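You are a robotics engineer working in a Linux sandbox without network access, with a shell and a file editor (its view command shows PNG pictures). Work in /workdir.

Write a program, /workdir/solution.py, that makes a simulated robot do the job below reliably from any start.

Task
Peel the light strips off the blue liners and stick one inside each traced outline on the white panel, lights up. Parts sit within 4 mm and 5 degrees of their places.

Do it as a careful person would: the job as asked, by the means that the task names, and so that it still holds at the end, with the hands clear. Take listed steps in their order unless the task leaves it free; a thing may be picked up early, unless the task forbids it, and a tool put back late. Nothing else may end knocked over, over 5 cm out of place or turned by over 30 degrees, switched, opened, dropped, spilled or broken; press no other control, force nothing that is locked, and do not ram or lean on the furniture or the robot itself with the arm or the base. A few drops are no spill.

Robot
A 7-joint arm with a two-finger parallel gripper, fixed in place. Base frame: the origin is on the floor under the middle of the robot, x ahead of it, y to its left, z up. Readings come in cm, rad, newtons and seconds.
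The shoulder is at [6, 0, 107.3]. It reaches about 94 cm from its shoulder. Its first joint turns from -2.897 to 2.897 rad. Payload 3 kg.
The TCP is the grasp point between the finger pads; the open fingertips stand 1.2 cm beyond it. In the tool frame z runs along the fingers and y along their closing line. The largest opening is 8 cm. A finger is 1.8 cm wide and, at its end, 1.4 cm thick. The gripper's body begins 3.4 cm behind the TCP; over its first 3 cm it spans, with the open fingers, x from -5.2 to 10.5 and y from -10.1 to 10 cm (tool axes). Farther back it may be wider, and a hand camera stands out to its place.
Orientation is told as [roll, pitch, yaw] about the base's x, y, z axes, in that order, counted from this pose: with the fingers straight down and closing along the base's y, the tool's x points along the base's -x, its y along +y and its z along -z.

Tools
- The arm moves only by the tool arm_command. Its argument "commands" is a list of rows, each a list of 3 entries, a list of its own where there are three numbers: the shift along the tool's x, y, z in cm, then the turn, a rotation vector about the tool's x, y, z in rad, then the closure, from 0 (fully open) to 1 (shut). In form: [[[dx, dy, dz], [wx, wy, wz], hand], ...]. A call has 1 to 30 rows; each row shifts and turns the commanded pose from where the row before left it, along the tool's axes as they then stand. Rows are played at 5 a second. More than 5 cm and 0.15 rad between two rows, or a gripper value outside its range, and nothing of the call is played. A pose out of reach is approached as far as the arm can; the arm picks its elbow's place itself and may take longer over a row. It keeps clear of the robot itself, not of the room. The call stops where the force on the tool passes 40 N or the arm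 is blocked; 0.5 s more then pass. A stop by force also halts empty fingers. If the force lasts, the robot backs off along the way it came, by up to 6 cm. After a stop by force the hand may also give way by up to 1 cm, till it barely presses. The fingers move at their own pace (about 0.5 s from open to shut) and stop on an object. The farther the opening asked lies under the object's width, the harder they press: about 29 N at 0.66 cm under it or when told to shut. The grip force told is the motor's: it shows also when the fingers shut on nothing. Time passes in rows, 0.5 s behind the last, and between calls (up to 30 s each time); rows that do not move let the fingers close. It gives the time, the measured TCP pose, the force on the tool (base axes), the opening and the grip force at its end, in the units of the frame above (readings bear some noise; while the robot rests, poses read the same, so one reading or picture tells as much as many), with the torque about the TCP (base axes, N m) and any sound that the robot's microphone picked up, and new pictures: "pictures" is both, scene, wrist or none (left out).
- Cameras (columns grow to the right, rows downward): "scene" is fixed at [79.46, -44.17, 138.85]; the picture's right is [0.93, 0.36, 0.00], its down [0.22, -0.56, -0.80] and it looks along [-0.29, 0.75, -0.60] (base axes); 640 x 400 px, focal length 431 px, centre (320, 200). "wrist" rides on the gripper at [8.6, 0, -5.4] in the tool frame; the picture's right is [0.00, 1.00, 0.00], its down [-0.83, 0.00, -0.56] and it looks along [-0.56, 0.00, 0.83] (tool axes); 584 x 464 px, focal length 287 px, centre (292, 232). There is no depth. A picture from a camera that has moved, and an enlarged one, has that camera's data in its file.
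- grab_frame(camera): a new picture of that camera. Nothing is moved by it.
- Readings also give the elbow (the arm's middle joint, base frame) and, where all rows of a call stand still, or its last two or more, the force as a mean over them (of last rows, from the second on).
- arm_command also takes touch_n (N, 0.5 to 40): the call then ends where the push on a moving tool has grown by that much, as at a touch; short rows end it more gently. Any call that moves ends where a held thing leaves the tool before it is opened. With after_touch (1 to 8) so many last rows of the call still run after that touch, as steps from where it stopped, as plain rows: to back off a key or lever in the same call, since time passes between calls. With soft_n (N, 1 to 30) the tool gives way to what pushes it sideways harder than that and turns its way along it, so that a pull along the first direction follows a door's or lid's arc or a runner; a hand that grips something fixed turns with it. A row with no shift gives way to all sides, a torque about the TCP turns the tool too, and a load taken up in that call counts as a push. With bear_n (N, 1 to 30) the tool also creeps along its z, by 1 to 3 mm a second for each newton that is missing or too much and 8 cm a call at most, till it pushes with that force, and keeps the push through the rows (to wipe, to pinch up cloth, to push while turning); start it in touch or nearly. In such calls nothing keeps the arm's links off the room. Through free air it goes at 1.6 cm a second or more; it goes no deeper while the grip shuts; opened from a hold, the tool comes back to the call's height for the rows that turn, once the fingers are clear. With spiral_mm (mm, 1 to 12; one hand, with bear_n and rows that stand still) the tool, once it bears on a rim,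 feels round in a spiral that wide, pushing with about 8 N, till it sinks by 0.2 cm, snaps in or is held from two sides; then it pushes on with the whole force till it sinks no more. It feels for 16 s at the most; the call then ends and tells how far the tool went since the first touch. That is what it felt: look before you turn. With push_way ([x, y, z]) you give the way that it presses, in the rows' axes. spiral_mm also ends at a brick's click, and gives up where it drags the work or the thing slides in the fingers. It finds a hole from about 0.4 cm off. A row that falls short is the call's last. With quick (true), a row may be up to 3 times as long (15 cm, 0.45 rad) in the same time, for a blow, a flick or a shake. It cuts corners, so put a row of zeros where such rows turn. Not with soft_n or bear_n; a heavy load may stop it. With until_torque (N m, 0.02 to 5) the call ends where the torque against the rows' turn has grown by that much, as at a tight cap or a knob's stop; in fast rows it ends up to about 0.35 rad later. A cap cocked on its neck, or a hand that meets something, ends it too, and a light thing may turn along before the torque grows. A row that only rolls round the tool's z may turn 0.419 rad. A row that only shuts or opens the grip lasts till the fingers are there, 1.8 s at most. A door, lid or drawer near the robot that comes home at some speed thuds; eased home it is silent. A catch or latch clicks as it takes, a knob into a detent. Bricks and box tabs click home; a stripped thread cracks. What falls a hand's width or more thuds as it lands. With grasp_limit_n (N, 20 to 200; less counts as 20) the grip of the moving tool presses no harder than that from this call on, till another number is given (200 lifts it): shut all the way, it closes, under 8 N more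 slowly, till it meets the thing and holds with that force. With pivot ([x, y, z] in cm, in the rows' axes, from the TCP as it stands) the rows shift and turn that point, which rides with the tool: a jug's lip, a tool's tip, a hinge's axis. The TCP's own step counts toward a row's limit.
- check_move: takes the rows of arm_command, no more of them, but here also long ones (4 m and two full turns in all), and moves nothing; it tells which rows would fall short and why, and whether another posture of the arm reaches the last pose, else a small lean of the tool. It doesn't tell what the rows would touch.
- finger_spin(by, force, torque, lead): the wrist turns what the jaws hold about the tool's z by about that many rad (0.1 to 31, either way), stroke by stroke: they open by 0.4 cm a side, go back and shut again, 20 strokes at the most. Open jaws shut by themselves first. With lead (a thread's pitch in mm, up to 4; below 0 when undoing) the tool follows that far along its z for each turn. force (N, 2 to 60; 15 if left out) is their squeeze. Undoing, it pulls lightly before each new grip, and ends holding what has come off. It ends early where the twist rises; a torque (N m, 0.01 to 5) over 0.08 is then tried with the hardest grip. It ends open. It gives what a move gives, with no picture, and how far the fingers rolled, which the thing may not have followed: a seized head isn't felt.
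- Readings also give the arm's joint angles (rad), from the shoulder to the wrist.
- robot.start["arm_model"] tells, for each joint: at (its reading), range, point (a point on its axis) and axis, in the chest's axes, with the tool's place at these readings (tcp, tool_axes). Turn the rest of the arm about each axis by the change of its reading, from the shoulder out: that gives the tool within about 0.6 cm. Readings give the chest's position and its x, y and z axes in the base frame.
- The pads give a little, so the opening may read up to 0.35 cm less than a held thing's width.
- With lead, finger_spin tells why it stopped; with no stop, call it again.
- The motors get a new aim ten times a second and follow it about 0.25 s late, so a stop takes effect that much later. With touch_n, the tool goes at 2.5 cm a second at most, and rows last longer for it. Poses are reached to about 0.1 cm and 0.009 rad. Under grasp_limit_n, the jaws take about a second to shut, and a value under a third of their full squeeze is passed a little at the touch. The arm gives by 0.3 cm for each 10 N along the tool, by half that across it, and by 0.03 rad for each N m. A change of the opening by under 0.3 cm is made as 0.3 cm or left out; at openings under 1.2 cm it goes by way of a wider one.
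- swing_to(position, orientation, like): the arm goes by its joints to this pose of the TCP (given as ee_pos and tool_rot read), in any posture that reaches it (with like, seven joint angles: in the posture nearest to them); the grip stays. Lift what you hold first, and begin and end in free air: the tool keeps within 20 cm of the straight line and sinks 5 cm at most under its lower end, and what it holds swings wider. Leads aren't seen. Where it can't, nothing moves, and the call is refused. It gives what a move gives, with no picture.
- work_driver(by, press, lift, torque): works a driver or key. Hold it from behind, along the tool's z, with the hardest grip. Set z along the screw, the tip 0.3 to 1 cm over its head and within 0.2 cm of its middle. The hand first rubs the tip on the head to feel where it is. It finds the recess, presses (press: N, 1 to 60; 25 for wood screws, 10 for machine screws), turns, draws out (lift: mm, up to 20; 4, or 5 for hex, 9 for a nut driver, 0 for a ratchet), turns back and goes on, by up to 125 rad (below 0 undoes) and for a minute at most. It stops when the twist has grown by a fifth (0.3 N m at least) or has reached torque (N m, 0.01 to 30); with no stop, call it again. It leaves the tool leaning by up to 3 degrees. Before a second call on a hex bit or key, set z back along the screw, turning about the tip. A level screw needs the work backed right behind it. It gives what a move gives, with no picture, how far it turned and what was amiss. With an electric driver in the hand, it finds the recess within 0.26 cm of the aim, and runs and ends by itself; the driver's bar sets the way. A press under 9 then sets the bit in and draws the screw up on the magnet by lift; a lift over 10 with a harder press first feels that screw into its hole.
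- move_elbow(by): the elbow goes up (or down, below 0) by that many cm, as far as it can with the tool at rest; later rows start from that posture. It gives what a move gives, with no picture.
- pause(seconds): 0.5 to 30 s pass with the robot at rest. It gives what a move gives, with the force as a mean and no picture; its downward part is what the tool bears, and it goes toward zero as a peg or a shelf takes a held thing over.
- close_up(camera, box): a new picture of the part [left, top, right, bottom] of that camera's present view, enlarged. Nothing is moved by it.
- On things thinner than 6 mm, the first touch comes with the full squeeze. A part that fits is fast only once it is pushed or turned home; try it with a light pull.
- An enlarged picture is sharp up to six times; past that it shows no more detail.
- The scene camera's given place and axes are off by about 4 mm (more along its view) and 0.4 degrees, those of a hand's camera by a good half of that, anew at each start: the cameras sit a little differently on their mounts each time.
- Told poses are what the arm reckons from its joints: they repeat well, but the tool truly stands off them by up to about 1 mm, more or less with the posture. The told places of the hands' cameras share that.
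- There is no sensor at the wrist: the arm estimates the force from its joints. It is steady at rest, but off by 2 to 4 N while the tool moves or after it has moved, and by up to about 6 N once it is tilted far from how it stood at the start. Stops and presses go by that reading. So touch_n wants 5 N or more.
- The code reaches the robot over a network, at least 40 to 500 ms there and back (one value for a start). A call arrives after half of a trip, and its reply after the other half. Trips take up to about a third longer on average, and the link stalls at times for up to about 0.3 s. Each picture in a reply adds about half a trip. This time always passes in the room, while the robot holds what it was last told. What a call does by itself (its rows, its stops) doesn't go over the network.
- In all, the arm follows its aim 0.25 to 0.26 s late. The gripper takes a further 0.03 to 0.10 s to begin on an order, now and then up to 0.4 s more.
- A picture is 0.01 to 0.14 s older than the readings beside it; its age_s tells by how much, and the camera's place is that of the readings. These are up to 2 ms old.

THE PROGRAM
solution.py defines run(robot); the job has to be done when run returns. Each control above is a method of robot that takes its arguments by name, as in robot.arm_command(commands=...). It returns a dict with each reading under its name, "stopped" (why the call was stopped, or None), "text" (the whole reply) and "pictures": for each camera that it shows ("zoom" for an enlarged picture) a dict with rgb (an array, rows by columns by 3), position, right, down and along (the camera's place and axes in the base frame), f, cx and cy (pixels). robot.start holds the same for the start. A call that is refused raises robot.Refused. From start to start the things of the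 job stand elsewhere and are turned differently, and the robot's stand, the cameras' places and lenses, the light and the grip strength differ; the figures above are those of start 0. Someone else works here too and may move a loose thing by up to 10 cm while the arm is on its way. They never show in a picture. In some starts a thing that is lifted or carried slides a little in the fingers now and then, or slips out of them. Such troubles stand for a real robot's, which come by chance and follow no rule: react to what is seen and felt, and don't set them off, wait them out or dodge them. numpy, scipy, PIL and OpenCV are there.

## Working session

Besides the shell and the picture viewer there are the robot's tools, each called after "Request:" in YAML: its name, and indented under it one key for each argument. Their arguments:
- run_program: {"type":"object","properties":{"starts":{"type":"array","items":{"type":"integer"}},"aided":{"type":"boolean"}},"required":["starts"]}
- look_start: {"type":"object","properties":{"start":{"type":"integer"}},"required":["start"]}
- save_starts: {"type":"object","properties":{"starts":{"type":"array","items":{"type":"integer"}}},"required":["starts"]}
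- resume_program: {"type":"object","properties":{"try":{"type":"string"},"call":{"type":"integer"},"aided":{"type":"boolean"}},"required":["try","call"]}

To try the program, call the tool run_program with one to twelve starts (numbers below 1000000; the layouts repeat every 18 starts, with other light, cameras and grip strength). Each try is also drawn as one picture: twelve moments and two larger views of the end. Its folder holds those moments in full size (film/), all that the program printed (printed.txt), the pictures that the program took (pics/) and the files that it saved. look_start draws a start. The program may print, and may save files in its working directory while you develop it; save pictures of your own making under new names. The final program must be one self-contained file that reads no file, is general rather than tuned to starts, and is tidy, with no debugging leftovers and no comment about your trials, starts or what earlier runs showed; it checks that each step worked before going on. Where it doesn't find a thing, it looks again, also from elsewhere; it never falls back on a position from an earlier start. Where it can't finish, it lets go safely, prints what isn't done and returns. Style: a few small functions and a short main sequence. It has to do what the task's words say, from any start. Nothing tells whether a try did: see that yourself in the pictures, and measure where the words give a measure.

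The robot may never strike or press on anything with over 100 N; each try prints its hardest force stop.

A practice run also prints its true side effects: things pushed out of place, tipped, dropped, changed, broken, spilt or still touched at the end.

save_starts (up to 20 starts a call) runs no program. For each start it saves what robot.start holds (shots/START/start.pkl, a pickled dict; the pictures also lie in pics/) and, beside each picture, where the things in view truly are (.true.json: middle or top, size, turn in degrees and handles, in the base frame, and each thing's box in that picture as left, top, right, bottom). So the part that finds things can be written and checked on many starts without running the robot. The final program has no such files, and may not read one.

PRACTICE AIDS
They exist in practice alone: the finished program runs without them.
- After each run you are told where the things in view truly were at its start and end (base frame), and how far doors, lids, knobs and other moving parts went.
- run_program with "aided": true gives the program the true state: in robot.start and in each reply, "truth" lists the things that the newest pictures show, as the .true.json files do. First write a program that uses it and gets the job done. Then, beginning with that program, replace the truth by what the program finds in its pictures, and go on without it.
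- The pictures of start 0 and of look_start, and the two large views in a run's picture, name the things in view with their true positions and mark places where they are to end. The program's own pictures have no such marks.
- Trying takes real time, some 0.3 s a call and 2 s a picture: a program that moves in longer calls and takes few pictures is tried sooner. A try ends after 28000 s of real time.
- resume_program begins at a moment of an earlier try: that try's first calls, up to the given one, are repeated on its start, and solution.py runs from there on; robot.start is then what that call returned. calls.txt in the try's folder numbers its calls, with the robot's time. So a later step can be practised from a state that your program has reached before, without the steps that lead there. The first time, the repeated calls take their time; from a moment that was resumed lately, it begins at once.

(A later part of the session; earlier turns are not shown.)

View /workdir/dev/final_check/sheet0.png

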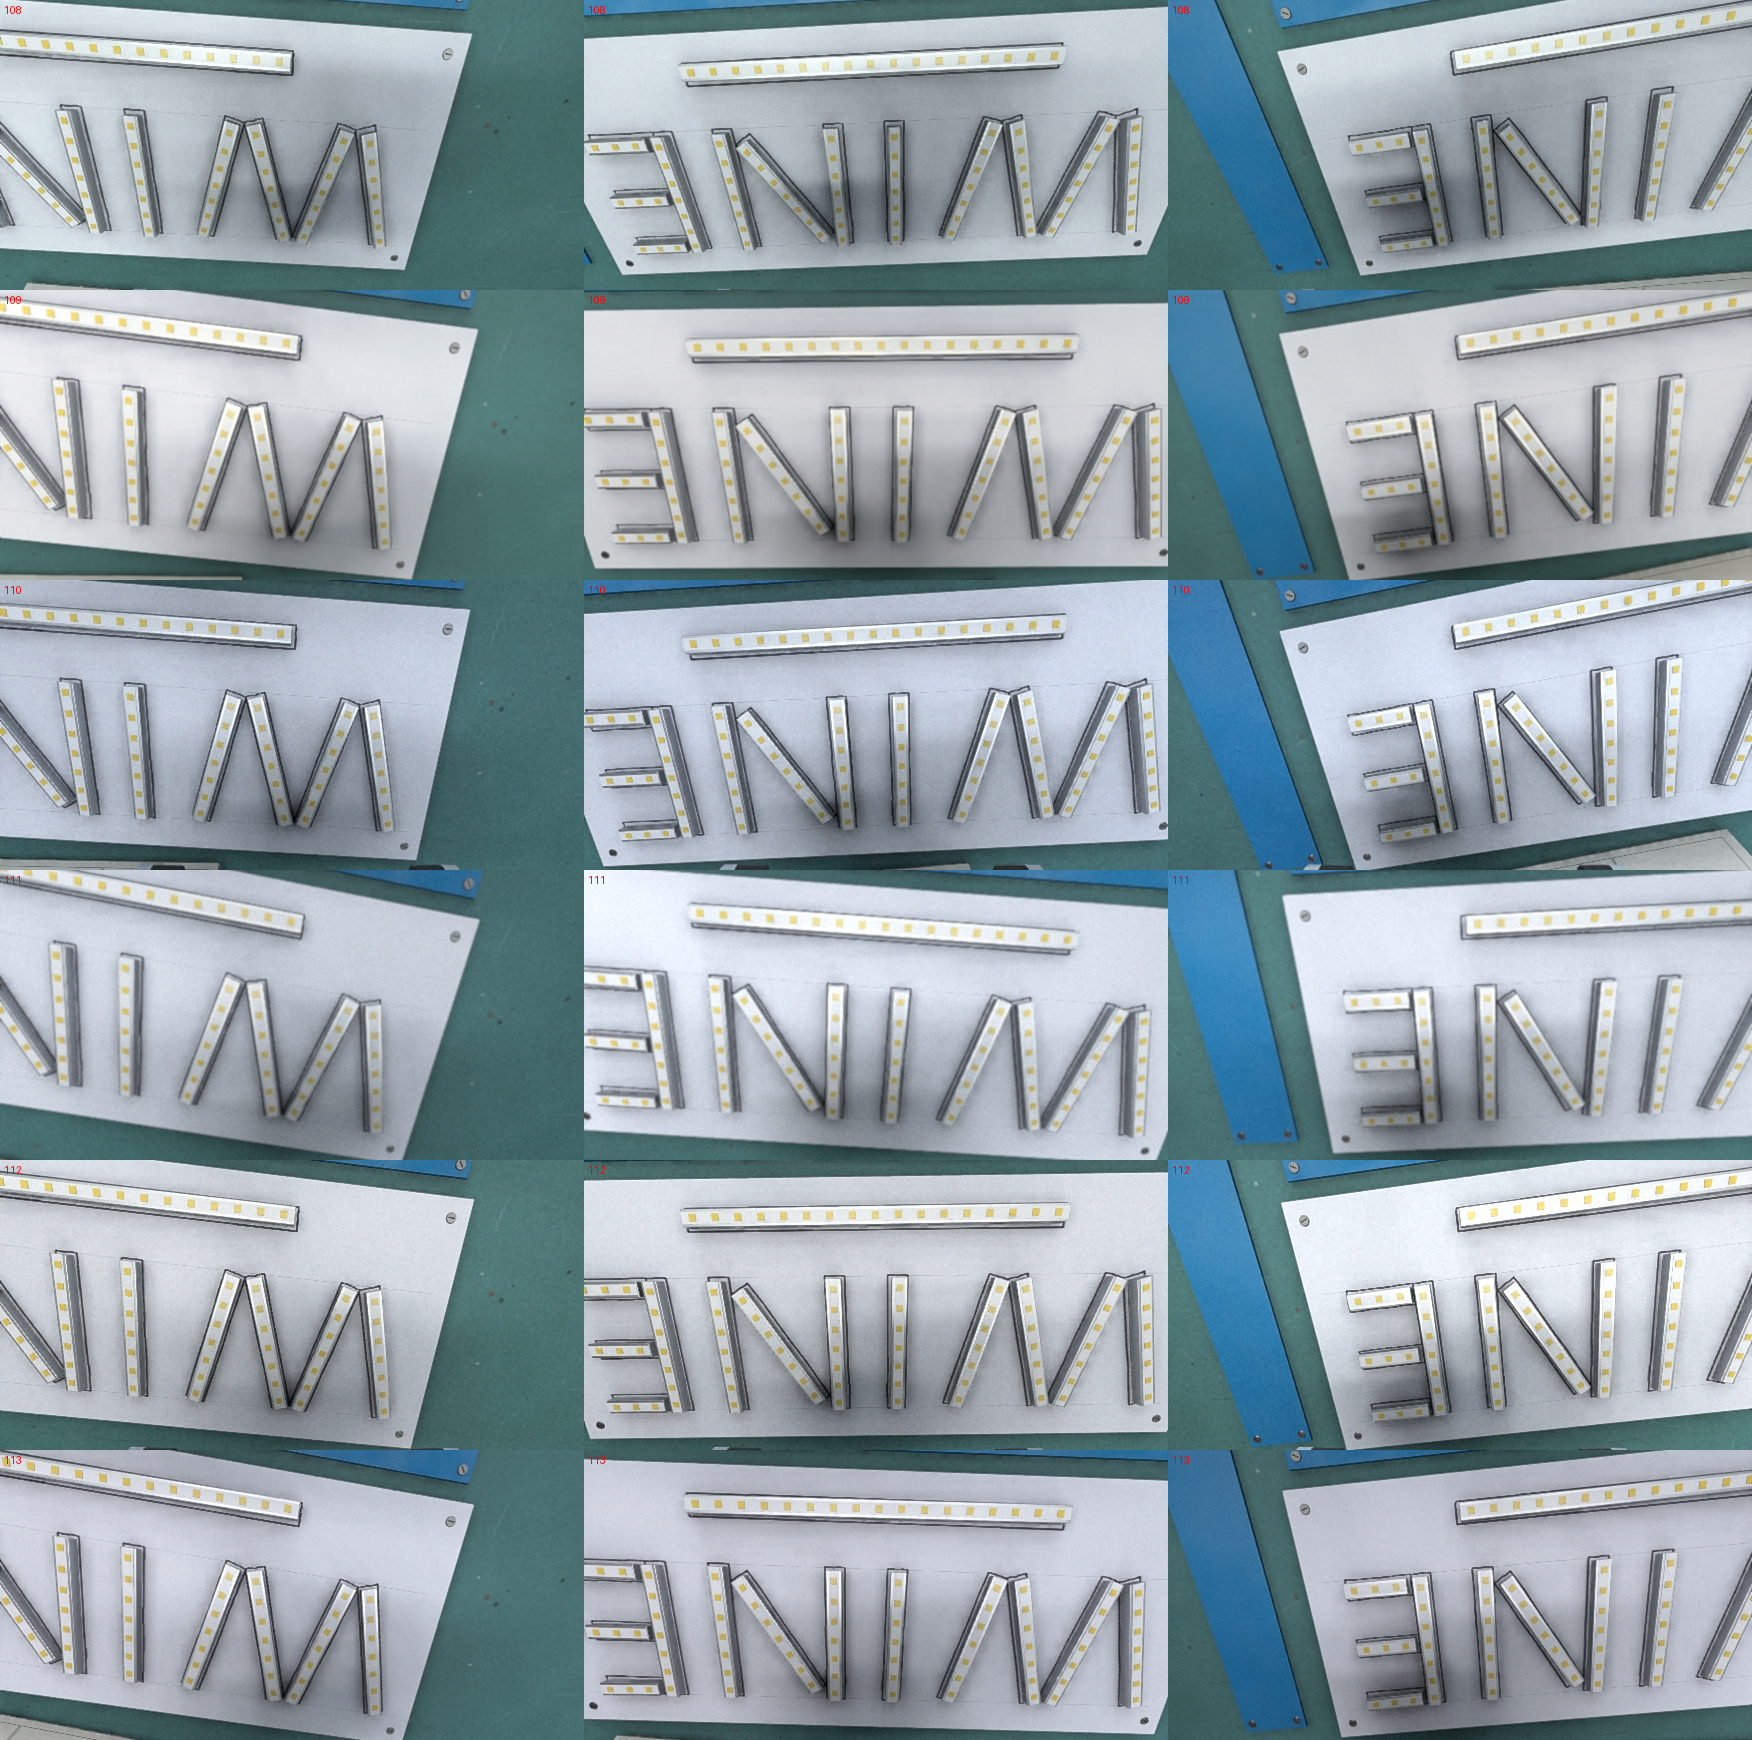

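View /workdir/dev/final_check/sheet1.png

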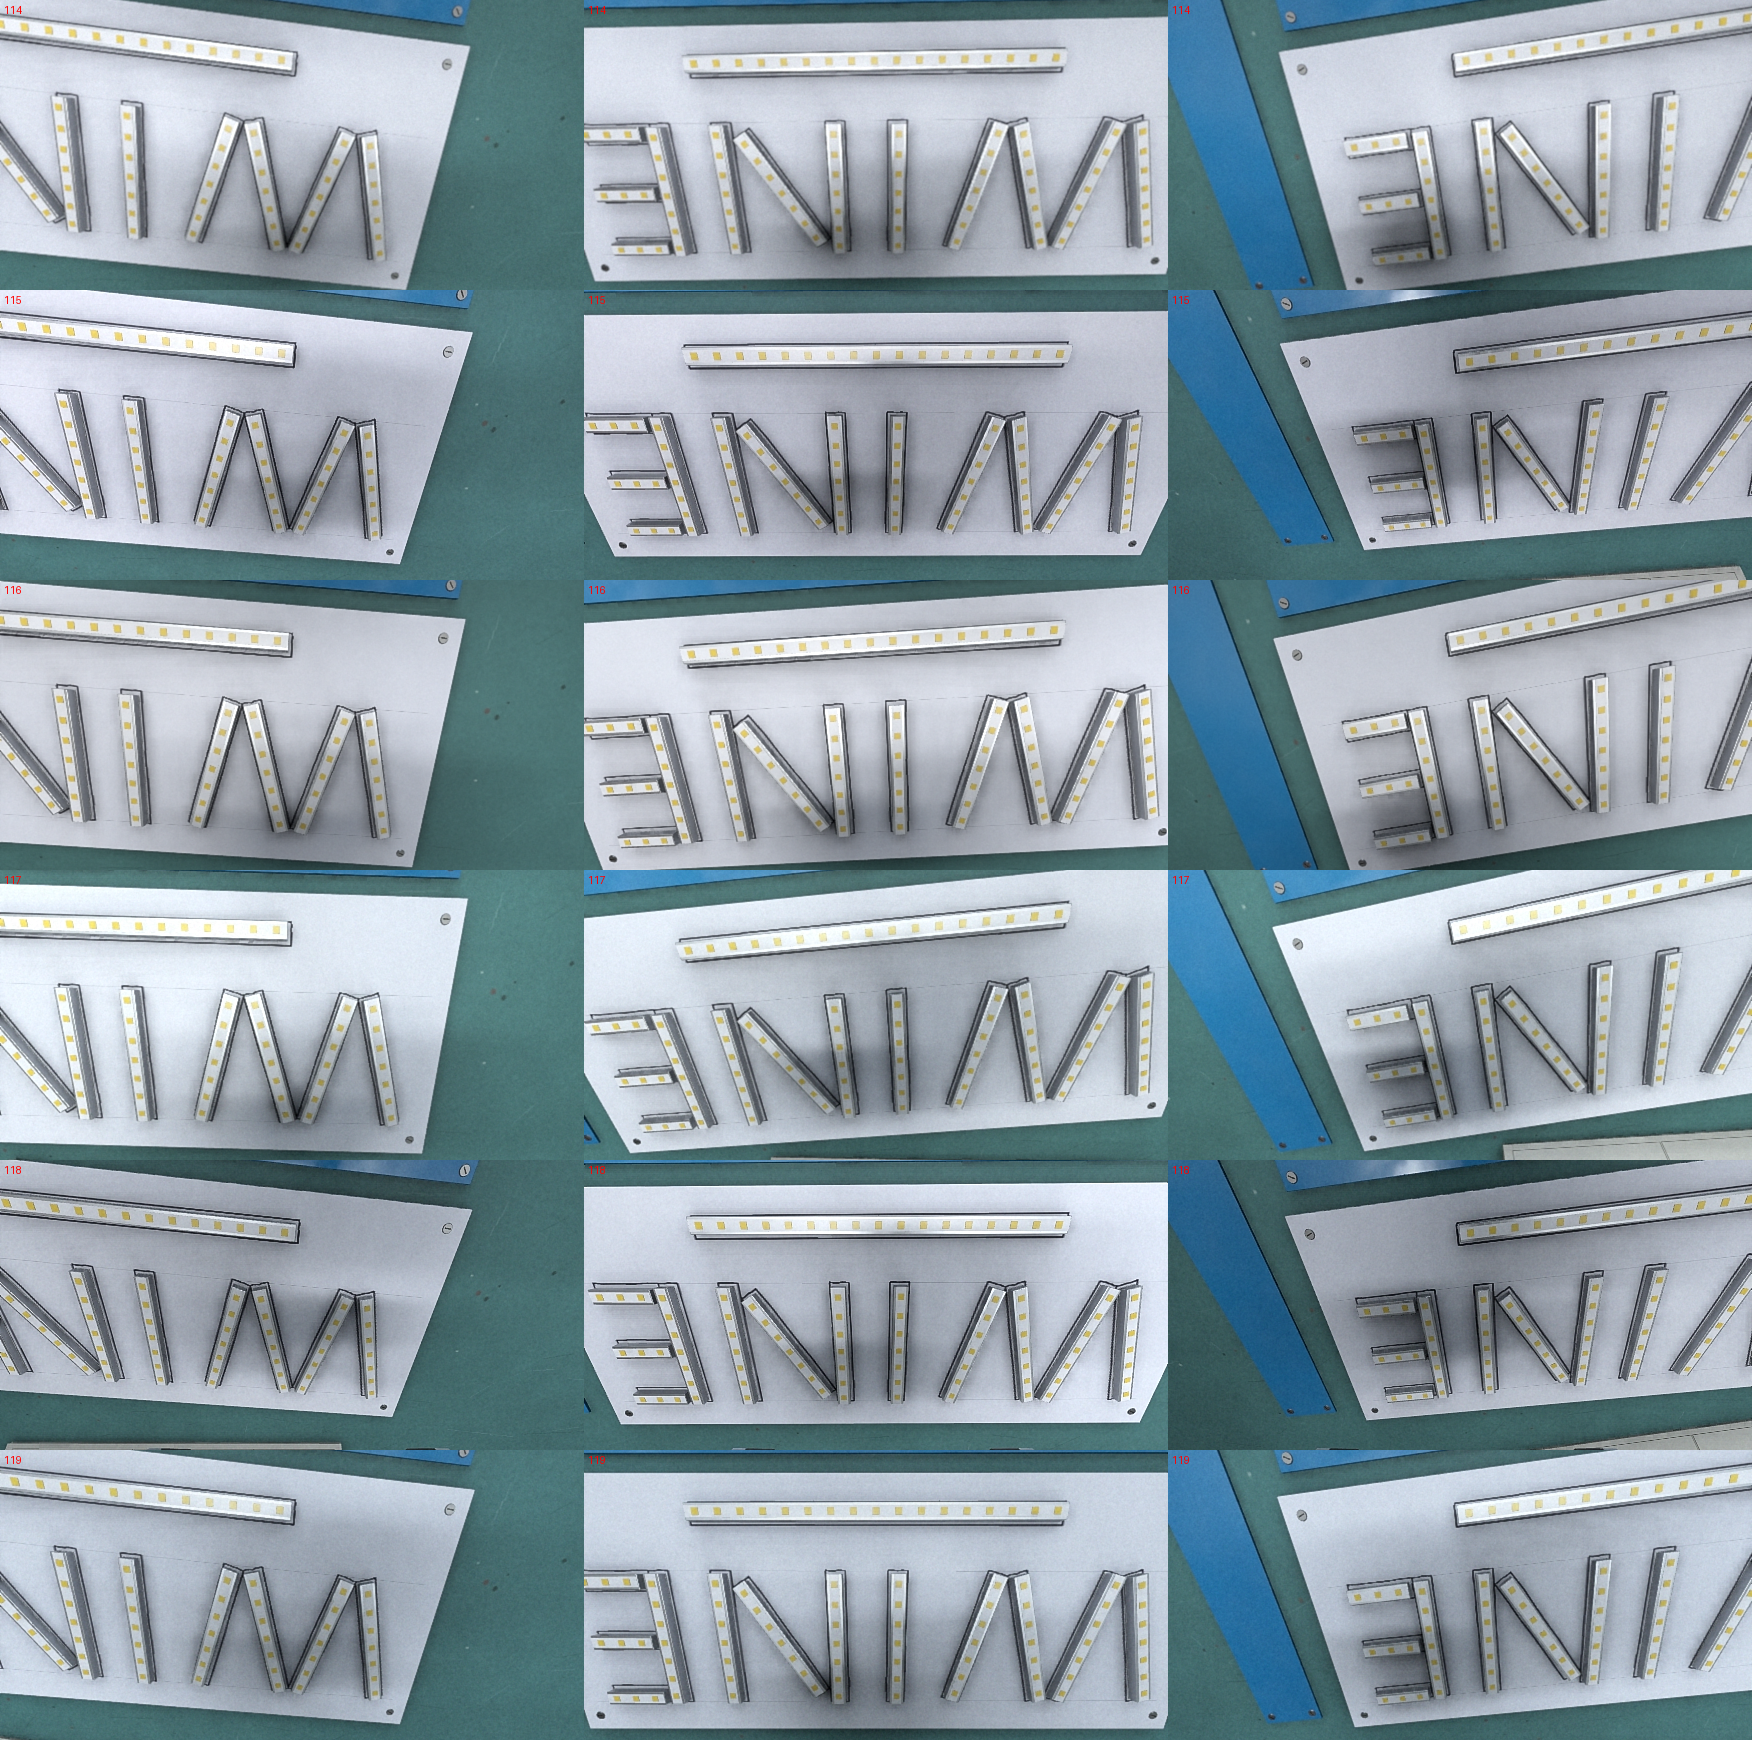

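View /workdir/dev/final_check/sheet2.png

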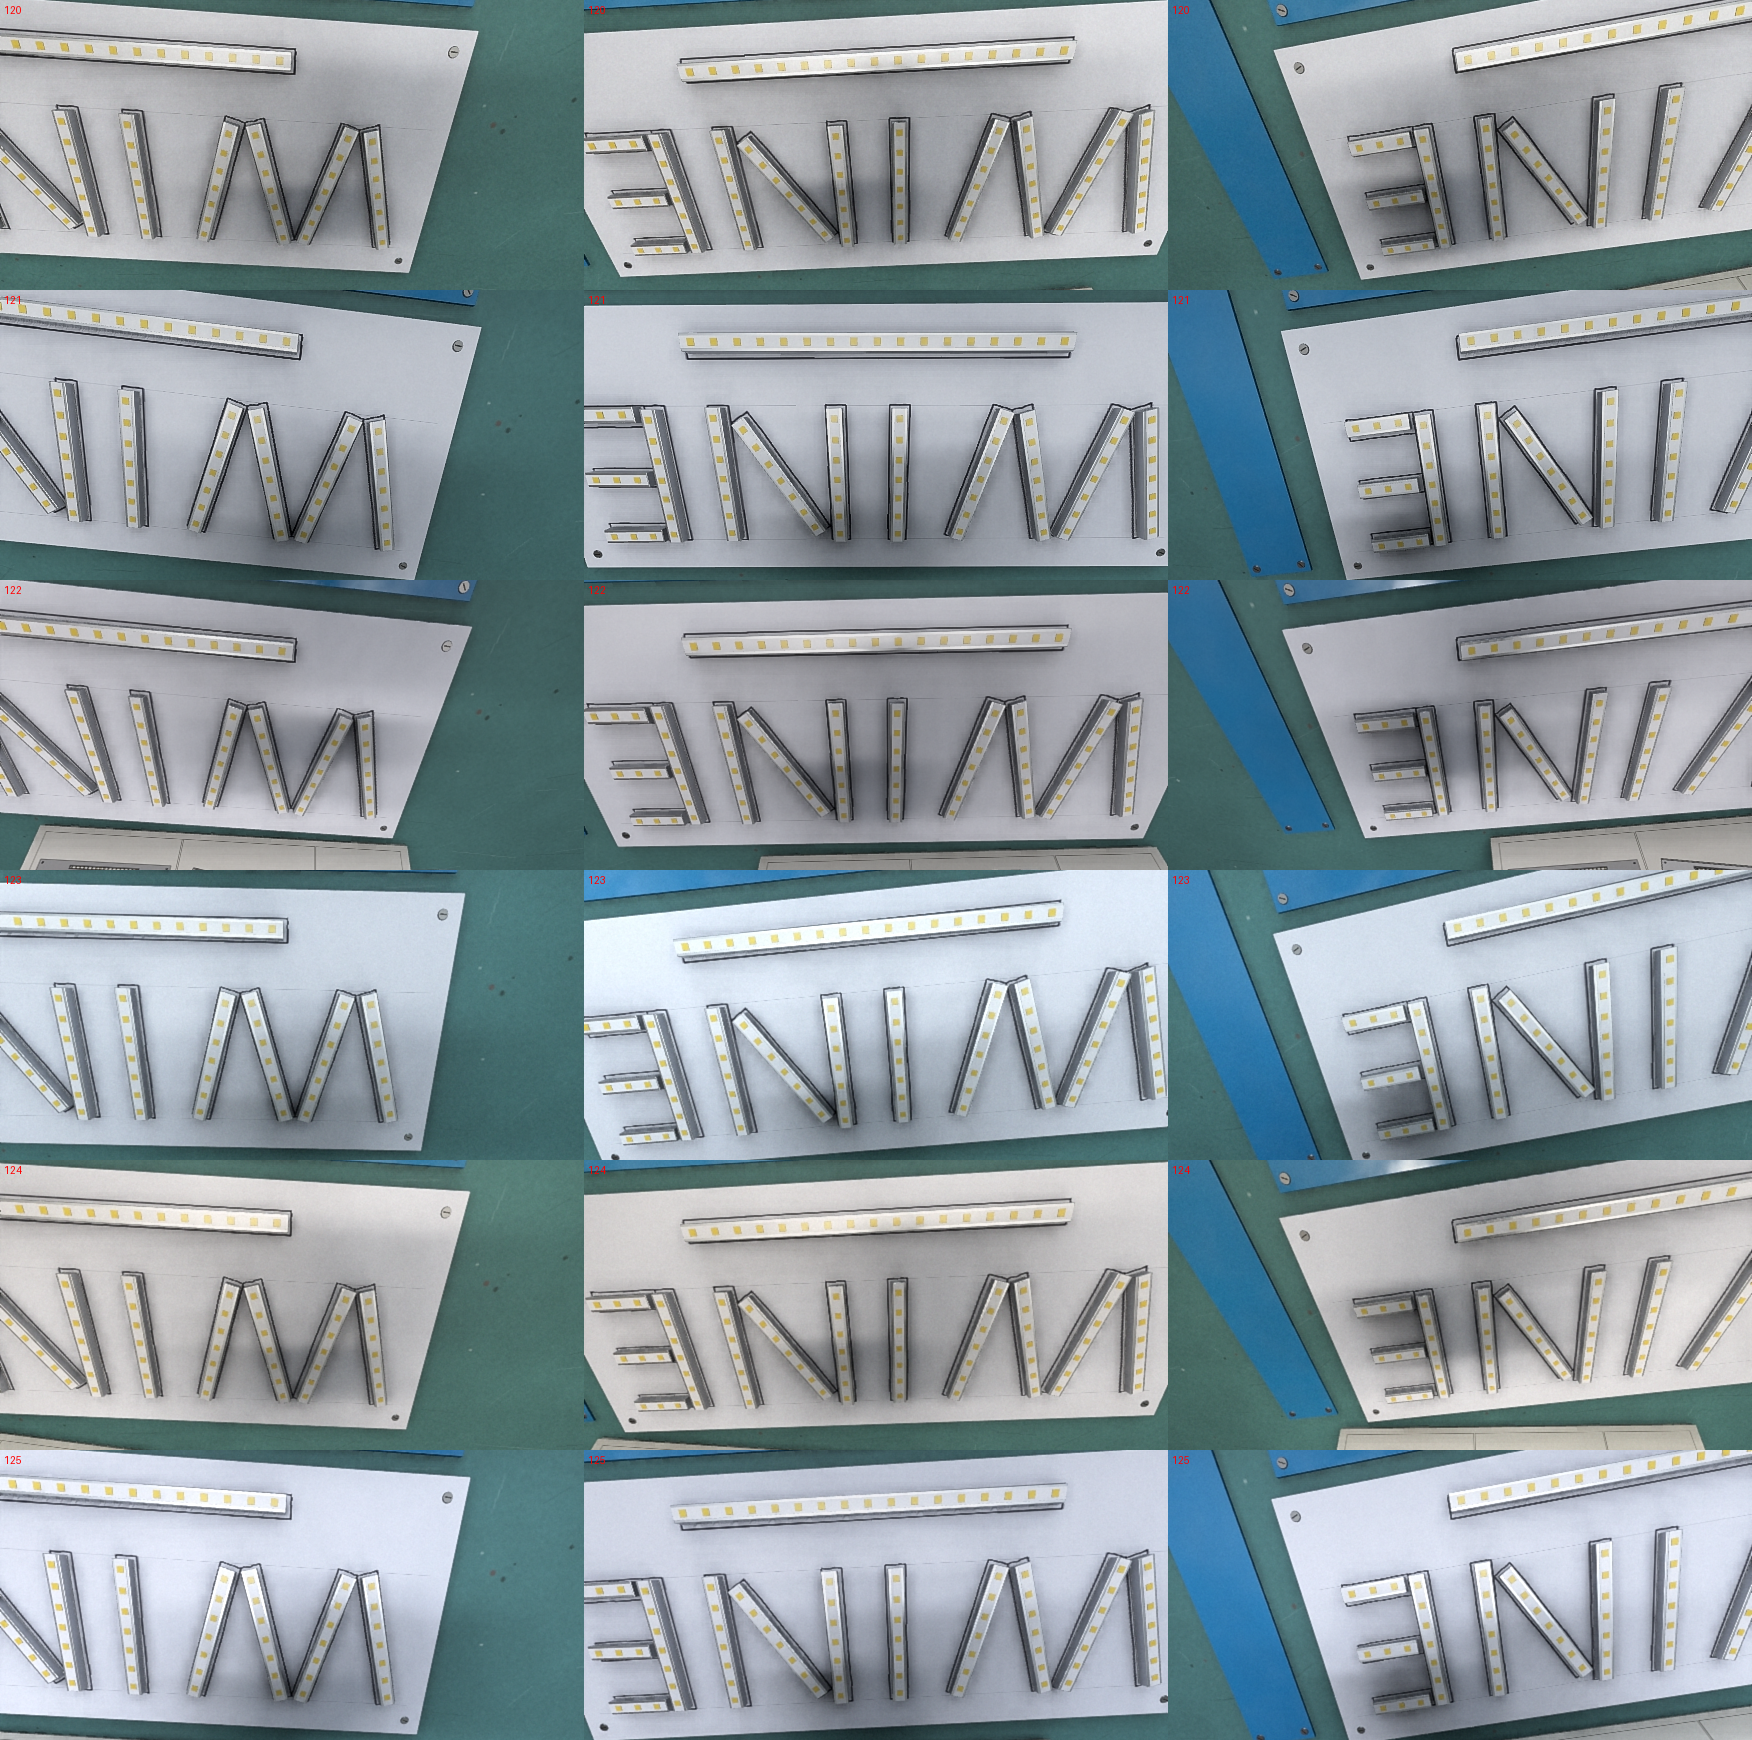

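Request:
run_program:
  starts: [1001,2003,3005,4007,5009,6011,7013,8015,9017,10018]
  aided: false

```text
start 1001: the program ran to its end; ended at 474 s after 336 calls; force stops 0; side effects: none; picture: runs/034_start1001/film.png
truly, at the start (base frame, cm): long light strip middle [21.3, 58.1, 74.5], turned 15.0 degrees; long light strip middle [82.5, 13.9, 74.5], turned -91.0 degrees; long light strip middle [34.0, 49.9, 74.8], turned -74.0 degrees; long light strip middle [48.1, 32.2, 74.8], turned -129.0 degrees; long light strip middle [21.2, 43.7, 74.5], turned -44.0 degrees; long light strip middle [59.4, 13.4, 74.8], turned -91.0 degrees; long light strip middle [41.1, 36.3, 74.8], turned 45.0 degrees; long light strip middle [50.0, 27.4, 74.8], turned 45.0 degrees; long light strip middle [38.1, 39.3, 74.8], turned 45.0 degrees; short light strip middle [27.6, 47.5, 74.8], turned -26.0 degrees; short light strip middle [58.2, 24.3, 74.8], turned -61.0 degrees; short light strip middle [44.0, 34.4, 74.8], turned 61.0 degrees; underline light strip middle [75.1, 20.0, 74.8], turned 45.0 degrees
truly, at the end (base frame, cm): long light strip middle [41.5, 64.8, 75.5], turned 61.0 degrees; long light strip middle [59.4, 46.9, 75.5], turned -135.0 degrees; long light strip middle [69.4, 36.9, 75.5], turned -135.0 degrees; long light strip middle [65.9, 40.5, 75.5], turned -135.0 degrees; long light strip middle [48.0, 58.3, 75.5], turned -119.0 degrees; long light strip middle [55.8, 50.6, 75.5], turned -135.0 degrees; long light strip middle [62.7, 43.8, 75.5], turned 77.0 degrees; long light strip middle [51.2, 55.1, 75.5], turned 29.0 degrees; long light strip middle [44.7, 61.5, 75.5], turned 29.0 degrees; short light strip middle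 [75.4, 38.0, 75.5], turned -45.0 degrees; short light strip middle [71.9, 34.4, 75.5], turned -45.0 degrees; short light strip middle [68.5, 31.0, 75.5], turned -45.0 degrees; underline light strip middle [50.1, 42.4, 75.5], turned -45.0 degrees
13 of 13 outlines hold their strips.

start 2003: the program ran to its end; ended at 455 s after 375 calls; force stops 0; side effects: none; picture: runs/034_start2003/film.png
truly, at the start (base frame, cm): long light strip middle [9.7, 50.1, 74.5], turned -116.0 degrees; long light strip middle [42.4, 20.9, 74.8], turned 45.0 degrees; long light strip middle [20.6, 31.0, 74.5], turned 138.0 degrees; long light strip middle [32.5, 26.7, 74.8], turned -7.0 degrees; long light strip middle [18.6, 44.6, 74.8], turned 45.0 degrees; long light strip middle [48.3, 14.9, 74.8], turned 45.0 degrees; long light strip middle [30.3, 34.2, 74.8], turned -137.0 degrees; long light strip middle [39.4, 23.8, 74.8], turned 45.0 degrees; long light strip middle [27.5, 35.7, 74.8], turned 45.0 degrees; short light strip middle [18.7, 39.8, 74.8], turned -118.0 degrees; short light strip middle [59.4, 17.5, 74.6], turned 28.0 degrees; short light strip middle [53.6, 13.9, 74.7], turned 157.0 degrees; underline light strip middle [69.7, 10.9, 74.7], turned -168.0 degrees; lettering leaflet middle [64.7, 57.9, 87.3], turned -49.0 degrees
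truly, at the end (base frame, cm): long light strip middle [30.9, 61.3, 75.5], turned -119.0 degrees; long light strip middle [37.4, 54.8, 75.5], turned 61.0 degrees; long light strip middle [34.2, 58.0, 75.5], turned 29.0 degrees; long light strip middle [52.0, 40.2, 75.5], turned 77.0 degrees; long light strip middle [40.8, 51.6, 75.5], turned 30.0 degrees; long light strip middle [45.3, 46.9, 75.5], turned 45.0 degrees; long light strip middle [55.2, 36.9, 75.5], turned -135.0 degrees; long light strip middle [48.8, 43.5, 75.5], turned 45.0 degrees; long light strip middle [58.9, 33.4, 75.5], turned 45.0 degrees; short light strip middle [61.4, 30.9, 75.5], turned 135.0 degrees; short light strip middle [57.9, 27.5, 75.5], turned 135.0 degrees; short light strip middle [64.7, 34.3, 75.5], turned 135.0 degrees; underline light strip middle [39.6, 38.7, 75.5], turned 135.0 degrees; lettering leaflet middle [64.7, 57.9, 87.3], turned -49.0 degrees
stopped in row 9: the held thing left the tool; the commanded pose is now the measured one; looking again
13 of 13 outlines hold their strips.

start 3005: the program ran to its end; ended at 500 s after 355 calls; force stops 0; side effects: none; picture: runs/034_start3005/film.png
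truly, at the start (base frame, cm): long light strip middle [26.2, 44.1, 74.8], turned 45.0 degrees; long light strip middle [54.7, 15.6, 74.8], turned 74.0 degrees; long light strip middle [20.7, 50.3, 74.5], turned 58.0 degrees; long light strip middle [47.0, 23.3, 74.8], turned 45.0 degrees; long light strip middle [29.2, 41.1, 74.8], turned 45.0 degrees; long light strip middle [63.0, 10.1, 74.8], turned -108.0 degrees; long light strip middle [34.3, 32.5, 74.8], turned 50.0 degrees; long light strip middle [50.0, 20.3, 74.8], turned 45.0 degrees; long light strip middle [38.1, 32.2, 74.8], turned 45.0 degrees; short light strip middle [35.0, 39.5, 74.8], turned -150.0 degrees; short light strip middle [75.7, 7.5, 74.7], turned 76.0 degrees; short light strip middle [44.1, 26.2, 74.8], turned 45.0 degrees; underline light strip middle [75.1, 12.9, 74.8], turned 45.0 degrees
truly, at the end (base frame, cm): long light strip middle [41.5, 57.8, 75.5], turned 61.0 degrees; long light strip middle [59.4, 39.9, 75.5], turned 45.0 degrees; long light strip middle [48.0, 51.3, 75.5], turned 61.0 degrees; long light strip middle [51.3, 48.0, 75.5], turned 29.0 degrees; long light strip middle [44.8, 54.4, 75.5], turned 29.0 degrees; long light strip middle [62.8, 36.7, 75.5], turned -103.0 degrees; long light strip middle [69.4, 29.8, 75.5], turned 45.0 degrees; long light strip middle [55.9, 43.4, 75.5], turned 45.0 degrees; long light strip middle [65.9, 33.4, 75.5], turned 45.0 degrees; short light strip middle [68.4, 23.9, 75.5], turned 135.0 degrees; short light strip middle [71.9, 27.4, 75.5], turned -45.0 degrees; short light strip middle [75.5, 30.9, 75.5], turned 135.0 degrees; underline light strip middle [50.1, 35.2, 75.5], turned -45.0 degrees
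13 of 13 outlines hold their strips.

start 4007: the program ran to its end; ended at 448 s after 340 calls; force stops 0; side effects: none; picture: runs/034_start4007/film.png
truly, at the start (base frame, cm): long light strip middle [21.3, 58.1, 74.5], turned 15.0 degrees; long light strip middle [82.5, 13.9, 74.5], turned -91.0 degrees; long light strip middle [34.0, 49.9, 74.8], turned -74.0 degrees; long light strip middle [48.1, 32.2, 74.8], turned -129.0 degrees; long light strip middle [21.2, 43.7, 74.5], turned -44.0 degrees; long light strip middle [59.4, 13.4, 74.8], turned -91.0 degrees; long light strip middle [41.1, 36.3, 74.8], turned 45.0 degrees; long light strip middle [50.0, 27.4, 74.8], turned 45.0 degrees; long light strip middle [38.1, 39.3, 74.8], turned 45.0 degrees; short light strip middle [27.6, 47.5, 74.8], turned -26.0 degrees; short light strip middle [58.2, 24.3, 74.8], turned -61.0 degrees; short light strip middle [44.0, 34.4, 74.8], turned 61.0 degrees; underline light strip middle [75.1, 20.0, 74.8], turned 45.0 degrees
truly, at the end (base frame, cm): long light strip middle [41.5, 64.9, 75.5], turned 61.0 degrees; long light strip middle [59.4, 47.0, 75.5], turned -135.0 degrees; long light strip middle [69.4, 36.9, 75.5], turned -135.0 degrees; long light strip middle [65.8, 40.4, 75.5], turned -135.0 degrees; long light strip middle [48.0, 58.3, 75.5], turned -119.0 degrees; long light strip middle [55.8, 50.5, 75.5], turned -135.0 degrees; long light strip middle [62.6, 43.7, 75.5], turned 77.0 degrees; long light strip middle [51.3, 55.2, 75.5], turned 29.0 degrees; long light strip middle [44.8, 61.6, 75.5], turned 29.0 degrees; short light strip middle [75.4, 37.9, 75.5], turned -45.0 degrees; short light strip middle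 [71.9, 34.5, 75.5], turned -45.0 degrees; short light strip middle [68.5, 31.0, 75.5], turned -45.0 degrees; underline light strip middle [50.1, 42.3, 75.5], turned -45.0 degrees
13 of 13 outlines hold their strips.

start 5009: the program ran to its end; ended at 611 s after 404 calls; force stops 0; side effects: none; picture: runs/034_start5009/film.png
truly, at the start (base frame, cm): long light strip middle [9.7, 50.1, 74.5], turned -116.0 degrees; long light strip middle [42.4, 20.9, 74.8], turned 45.0 degrees; long light strip middle [20.6, 31.0, 74.5], turned 138.0 degrees; long light strip middle [32.5, 26.7, 74.8], turned -7.0 degrees; long light strip middle [18.6, 44.6, 74.8], turned 45.0 degrees; long light strip middle [48.3, 14.9, 74.8], turned 45.0 degrees; long light strip middle [30.3, 34.2, 74.8], turned -137.0 degrees; long light strip middle [39.4, 23.8, 74.8], turned 45.0 degrees; long light strip middle [27.5, 35.7, 74.8], turned 45.0 degrees; short light strip middle [18.7, 39.8, 74.8], turned -118.0 degrees; short light strip middle [59.4, 17.5, 74.6], turned 28.0 degrees; short light strip middle [53.6, 13.9, 74.7], turned 157.0 degrees; underline light strip middle [69.7, 10.9, 74.7], turned -168.0 degrees; lettering leaflet middle [64.7, 57.9, 87.3], turned -49.0 degrees
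truly, at the end (base frame, cm): long light strip middle [37.4, 54.8, 75.5], turned 61.0 degrees; long light strip middle [52.0, 40.2, 75.5], turned 77.0 degrees; long light strip middle [40.7, 51.6, 75.5], turned 29.0 degrees; long light strip middle [45.3, 46.9, 75.5], turned 45.0 degrees; long light strip middle [55.4, 36.9, 75.5], turned -135.0 degrees; long light strip middle [48.8, 43.4, 75.5], turned 45.0 degrees; long light strip middle [58.9, 33.5, 75.5], turned 45.0 degrees; short light strip middle [61.4, 30.9, 75.5], turned 135.0 degrees; short light strip middle [57.9, 27.5, 75.5], turned 135.0 degrees; short light strip middle [64.8, 34.4, 75.5], turned 135.0 degrees; underline light strip middle [39.5, 38.8, 75.5], turned 135.0 degrees; lettering leaflet middle [64.7, 57.9, 87.3], turned -49.0 degrees
13 of 13 outlines hold their strips.

start 6011: the program ran to its end; ended at 630 s after 384 calls; force stops 0; side effects: none; picture: runs/034_start6011/film.png
truly, at the start (base frame, cm): long light strip middle [26.2, 44.1, 74.8], turned 45.0 degrees; long light strip middle [54.7, 15.6, 74.8], turned 74.0 degrees; long light strip middle [20.7, 50.3, 74.5], turned 58.0 degrees; long light strip middle [47.0, 23.3, 74.8], turned 45.0 degrees; long light strip middle [29.2, 41.1, 74.8], turned 45.0 degrees; long light strip middle [63.0, 10.2, 74.8], turned -108.0 degrees; long light strip middle [34.3, 32.5, 74.8], turned 50.0 degrees; long light strip middle [50.0, 20.3, 74.8], turned 45.0 degrees; long light strip middle [38.1, 32.2, 74.8], turned 45.0 degrees; short light strip middle [35.0, 39.5, 74.8], turned -150.0 degrees; short light strip middle [75.7, 7.5, 74.7], turned 76.0 degrees; short light strip middle [44.0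, 26.2, 74.8], turned 45.0 degrees; underline light strip middle [75.1, 12.9, 74.8], turned 45.0 degrees
truly, at the end (base frame, cm): long light strip middle [41.5, 57.8, 75.5], turned 61.0 degrees; long light strip middle [59.4, 39.8, 75.5], turned 45.0 degrees; long light strip middle [48.0, 51.2, 75.5], turned 61.0 degrees; long light strip middle [51.2, 48.0, 75.5], turned 29.0 degrees; long light strip middle [44.7, 54.5, 75.5], turned 29.0 degrees; long light strip middle [62.6, 36.5, 75.5], turned -103.0 degrees; long light strip middle [69.4, 29.8, 75.5], turned 45.0 degrees; long light strip middle [55.8, 43.4, 75.5], turned 45.0 degrees; long light strip middle [65.9, 33.4, 75.5], turned 45.0 degrees; short light strip middle [68.4, 23.9, 75.5], turned 136.0 degrees; short light strip middle [71.8, 27.4, 75.5], turned -45.0 degrees; short light strip middle [75.3, 30.8, 75.5], turned 135.0 degrees; underline light strip middle [50.1, 35.3, 75.5], turned -45.0 degrees
13 of 13 outlines hold their strips.

start 7013: the program ran to its end; ended at 481 s after 389 calls; force stops 0; side effects: none; picture: runs/034_start7013/film.png
truly, at the start (base frame, cm): long light strip middle [21.3, 58.1, 74.5], turned 15.0 degrees; long light strip middle [82.5, 13.9, 74.5], turned -91.0 degrees; long light strip middle [34.0, 49.9, 74.8], turned -74.0 degrees; long light strip middle [48.1, 32.2, 74.8], turned -129.0 degrees; long light strip middle [21.2, 43.7, 74.5], turned -44.0 degrees; long light strip middle [59.4, 13.4, 74.8], turned -91.0 degrees; long light strip middle [41.1, 36.3, 74.8], turned 45.0 degrees; long light strip middle [50.0, 27.4, 74.8], turned 45.0 degrees; long light strip middle [38.1, 39.3, 74.8], turned 45.0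 degrees; short light strip middle [27.6, 47.5, 74.8], turned -26.0 degrees; short light strip middle [58.2, 24.3, 74.8], turned -61.0 degrees; short light strip middle [44.0, 34.4, 74.8], turned 61.0 degrees; underline light strip middle [75.1, 20.0, 74.8], turned 45.0 degrees
truly, at the end (base frame, cm): long light strip middle [41.5, 64.9, 75.5], turned 61.0 degrees; long light strip middle [59.3, 46.9, 75.5], turned -135.0 degrees; long light strip middle [69.4, 37.0, 75.5], turned -135.0 degrees; long light strip middle [66.0, 40.4, 75.5], turned -135.0 degrees; long light strip middle [47.9, 58.3, 75.5], turned -119.0 degrees; long light strip middle [55.8, 50.5, 75.5], turned -135.0 degrees; long light strip middle [62.7, 43.7, 75.5], turned 77.0 degrees; long light strip middle [51.2, 55.1, 75.5], turned 29.0 degrees; long light strip middle [44.8, 61.6, 75.5], turned 29.0 degrees; short light strip middle [75.4, 37.9, 75.5], turned -45.0 degrees; short light strip middle [71.8, 34.5, 75.5], turned -45.0 degrees; short light strip middle [68.4, 30.9, 75.5], turned -45.0 degrees; underline light strip middle [50.1, 42.3, 75.5], turned -45.0 degrees
13 of 13 outlines hold their strips.

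start 8015: the program ran to its end; ended at 595 s after 409 calls; force stops 0; side effects: none; picture: runs/034_start8015/film.png
truly, at the start (base frame, cm): long light strip middle [9.7, 50.1, 74.5], turned -116.0 degrees; long light strip middle [42.4, 20.9, 74.8], turned 45.0 degrees; long light strip middle [20.6, 31.0, 74.5], turned 138.0 degrees; long light strip middle [32.5, 26.7, 74.8], turned -7.0 degrees; long light strip middle [18.6, 44.6, 74.8], turned 45.0 degrees; long light strip middle [48.3, 14.9, 74.8], turned 45.0 degrees; long light strip middle [30.3, 34.2, 74.8], turned -137.0 degrees; long light strip middle [39.4, 23.8, 74.8], turned 45.0 degrees; long light strip middle [27.5, 35.7, 74.8], turned 45.0 degrees; short light strip middle [18.7, 39.8, 74.8], turned -118.0 degrees; short light strip middle [59.4, 17.5, 74.6], turned 28.0 degrees; short light strip middle [53.6, 13.9, 74.7], turned 157.0 degrees; underline light strip middle [69.7, 10.9, 74.7], turned -168.0 degrees; lettering leaflet middle [64.7, 57.9, 87.3], turned -49.0 degrees
truly, at the end (base frame, cm): long light strip middle [30.9, 61.3, 75.5], turned -119.0 degrees; long light strip middle [37.4, 54.8, 75.5], turned 61.0 degrees; long light strip middle [34.2, 58.1, 75.5], turned 29.0 degrees; long light strip middle [48.9, 43.5, 75.5], turned 45.0 degrees; long light strip middle [40.7, 51.6, 75.5], turned 29.0 degrees; long light strip middle [45.3, 47.0, 75.5], turned 45.0 degrees; long light strip middle [55.3, 36.9, 75.5], turned -135.0 degrees; long light strip middle [52.1, 40.2, 75.5], turned 77.0 degrees; long light strip middle [58.8, 33.4, 75.5], turned 45.0 degrees; short light strip middle [61.3, 31.1, 75.5], turned 135.0 degrees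; short light strip middle [57.9, 27.5, 75.5], turned 135.0 degrees; short light strip middle [64.8, 34.4, 75.5], turned 135.0 degrees; underline light strip middle [39.5, 38.8, 75.5], turned 135.0 degrees; lettering leaflet middle [64.7, 57.9, 87.3], turned -49.0 degrees
stopped in row 1: the held thing left the tool; the commanded pose is now the measured one; looking again
stopped in row 2: the held thing left the tool; the commanded pose is now the measured one; looking again
13 of 13 outlines hold their strips.

start 9017: the program ran to its end; ended at 495 s after 359 calls; force stops 0; side effects: none; picture: runs/034_start9017/film.png
truly, at the start (base frame, cm): long light strip middle [26.2, 44.1, 74.8], turned 45.0 degrees; long light strip middle [54.7, 15.6, 74.8], turned 74.0 degrees; long light strip middle [20.7, 50.3, 74.5], turned 58.0 degrees; long light strip middle [47.0, 23.3, 74.8], turned 45.0 degrees; long light strip middle [29.2, 41.1, 74.8], turned 45.0 degrees; long light strip middle [63.0, 10.2, 74.8], turned -108.0 degrees; long light strip middle [34.3, 32.5, 74.8], turned 50.0 degrees; long light strip middle [50.0, 20.3, 74.8], turned 45.0 degrees; long light strip middle [38.1, 32.2, 74.8], turned 45.0 degrees; short light strip middle [35.0, 39.5, 74.8], turned -150.0 degrees; short light strip middle [75.7, 7.5, 74.7], turned 76.0 degrees; short light strip middle [44.0, 26.2, 74.8], turned 45.0 degrees; underline light strip middle [75.1, 12.9, 74.8], turned 45.0 degrees
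truly, at the end (base frame, cm): long light strip middle [41.5, 57.8, 75.5], turned 62.0 degrees; long light strip middle [59.4, 39.9, 75.5], turned 45.0 degrees; long light strip middle [48.0, 51.3, 75.5], turned 61.0 degrees; long light strip middle [51.3, 48.0, 75.5], turned 29.0 degrees; long light strip middle [44.8, 54.5, 75.5], turned 29.0 degrees; long light strip middle [62.7, 36.7, 75.5], turned -103.0 degrees; long light strip middle [69.5, 29.9, 75.5], turned 45.0 degrees; long light strip middle [55.9, 43.4, 75.5], turned 45.0 degrees; long light strip middle [66.0, 33.4, 75.5], turned 45.0 degrees; short light strip middle [68.4, 23.8, 75.5], turned 135.0 degrees; short light strip middle [72.0, 27.3, 75.5], turned -45.0 degrees; short light strip middle [75.5, 30.9, 75.5], turned 135.0 degrees; underline light strip middle [50.2, 35.3, 75.5], turned -45.0 degrees
stopped in row 1: the held thing left the tool; the commanded pose is now the measured one; looking again
13 of 13 outlines hold their strips.

start 10018: the program ran to its end; ended at 512 s after 410 calls; force stops 0; side effects: none; picture: runs/034_start10018/film.png
truly, at the start (base frame, cm): long light strip middle [22.3, 59.4, 74.5], turned 38.0 degrees; long light strip middle [67.7, 16.6, 74.8], turned 44.0 degrees; long light strip middle [38.7, 45.8, 74.8], turned 45.0 degrees; long light strip middle [50.6, 33.9, 74.8], turned 45.0 degrees; long light strip middle [30.0, 43.3, 74.5], turned 130.0 degrees; long light strip middle [59.5, 20.9, 74.8], turned 60.0 degrees; long light strip middle [26.3, 53.3, 74.8], turned 34.0 degrees; long light strip middle [53.5, 30.9, 74.8], turned 45.0 degrees; long light strip middle [39.9, 33.2, 74.5], turned -44.0 degrees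; short light strip middle [33.8, 48.1, 74.8], turned -126.0 degrees; short light strip middle [63.8, 17.7, 74.7], turned 36.0 degrees; short light strip middle [47.6, 36.8, 74.8], turned 45.0 degrees; underline light strip middle [86.4, 26.9, 74.8], turned 72.0 degrees
truly, at the end (base frame, cm): long light strip middle [69.4, 44.0, 75.5], turned 45.0 degrees; long light strip middle [72.9, 40.5, 75.5], turned 45.0 degrees; long light strip middle [45.0, 68.5, 75.5], turned 61.0 degrees; long light strip middle [51.6, 62.0, 75.5], turned 61.0 degrees; long light strip middle [66.1, 47.4, 75.5], turned 77.0 degrees; long light strip middle [63.0, 50.5, 75.5], turned 45.0 degrees; long light strip middle [48.2, 65.1, 75.5], turned 29.0 degrees; long light strip middle [54.7, 58.6, 75.5], turned 29.0 degrees; long light strip middle [59.4, 54.1, 75.5], turned 45.0 degrees; short light strip middle [71.9, 34.6, 75.5], turned 135.0 degrees; short light strip middle [78.9, 41.5, 75.5], turned -45.0 degrees; short light strip middle [75.4, 38.0, 75.5], turned -45.0 degrees; underline light strip middle [53.6, 45.9, 75.5], turned 135.0 degrees
13 of 13 outlines hold their strips.
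```

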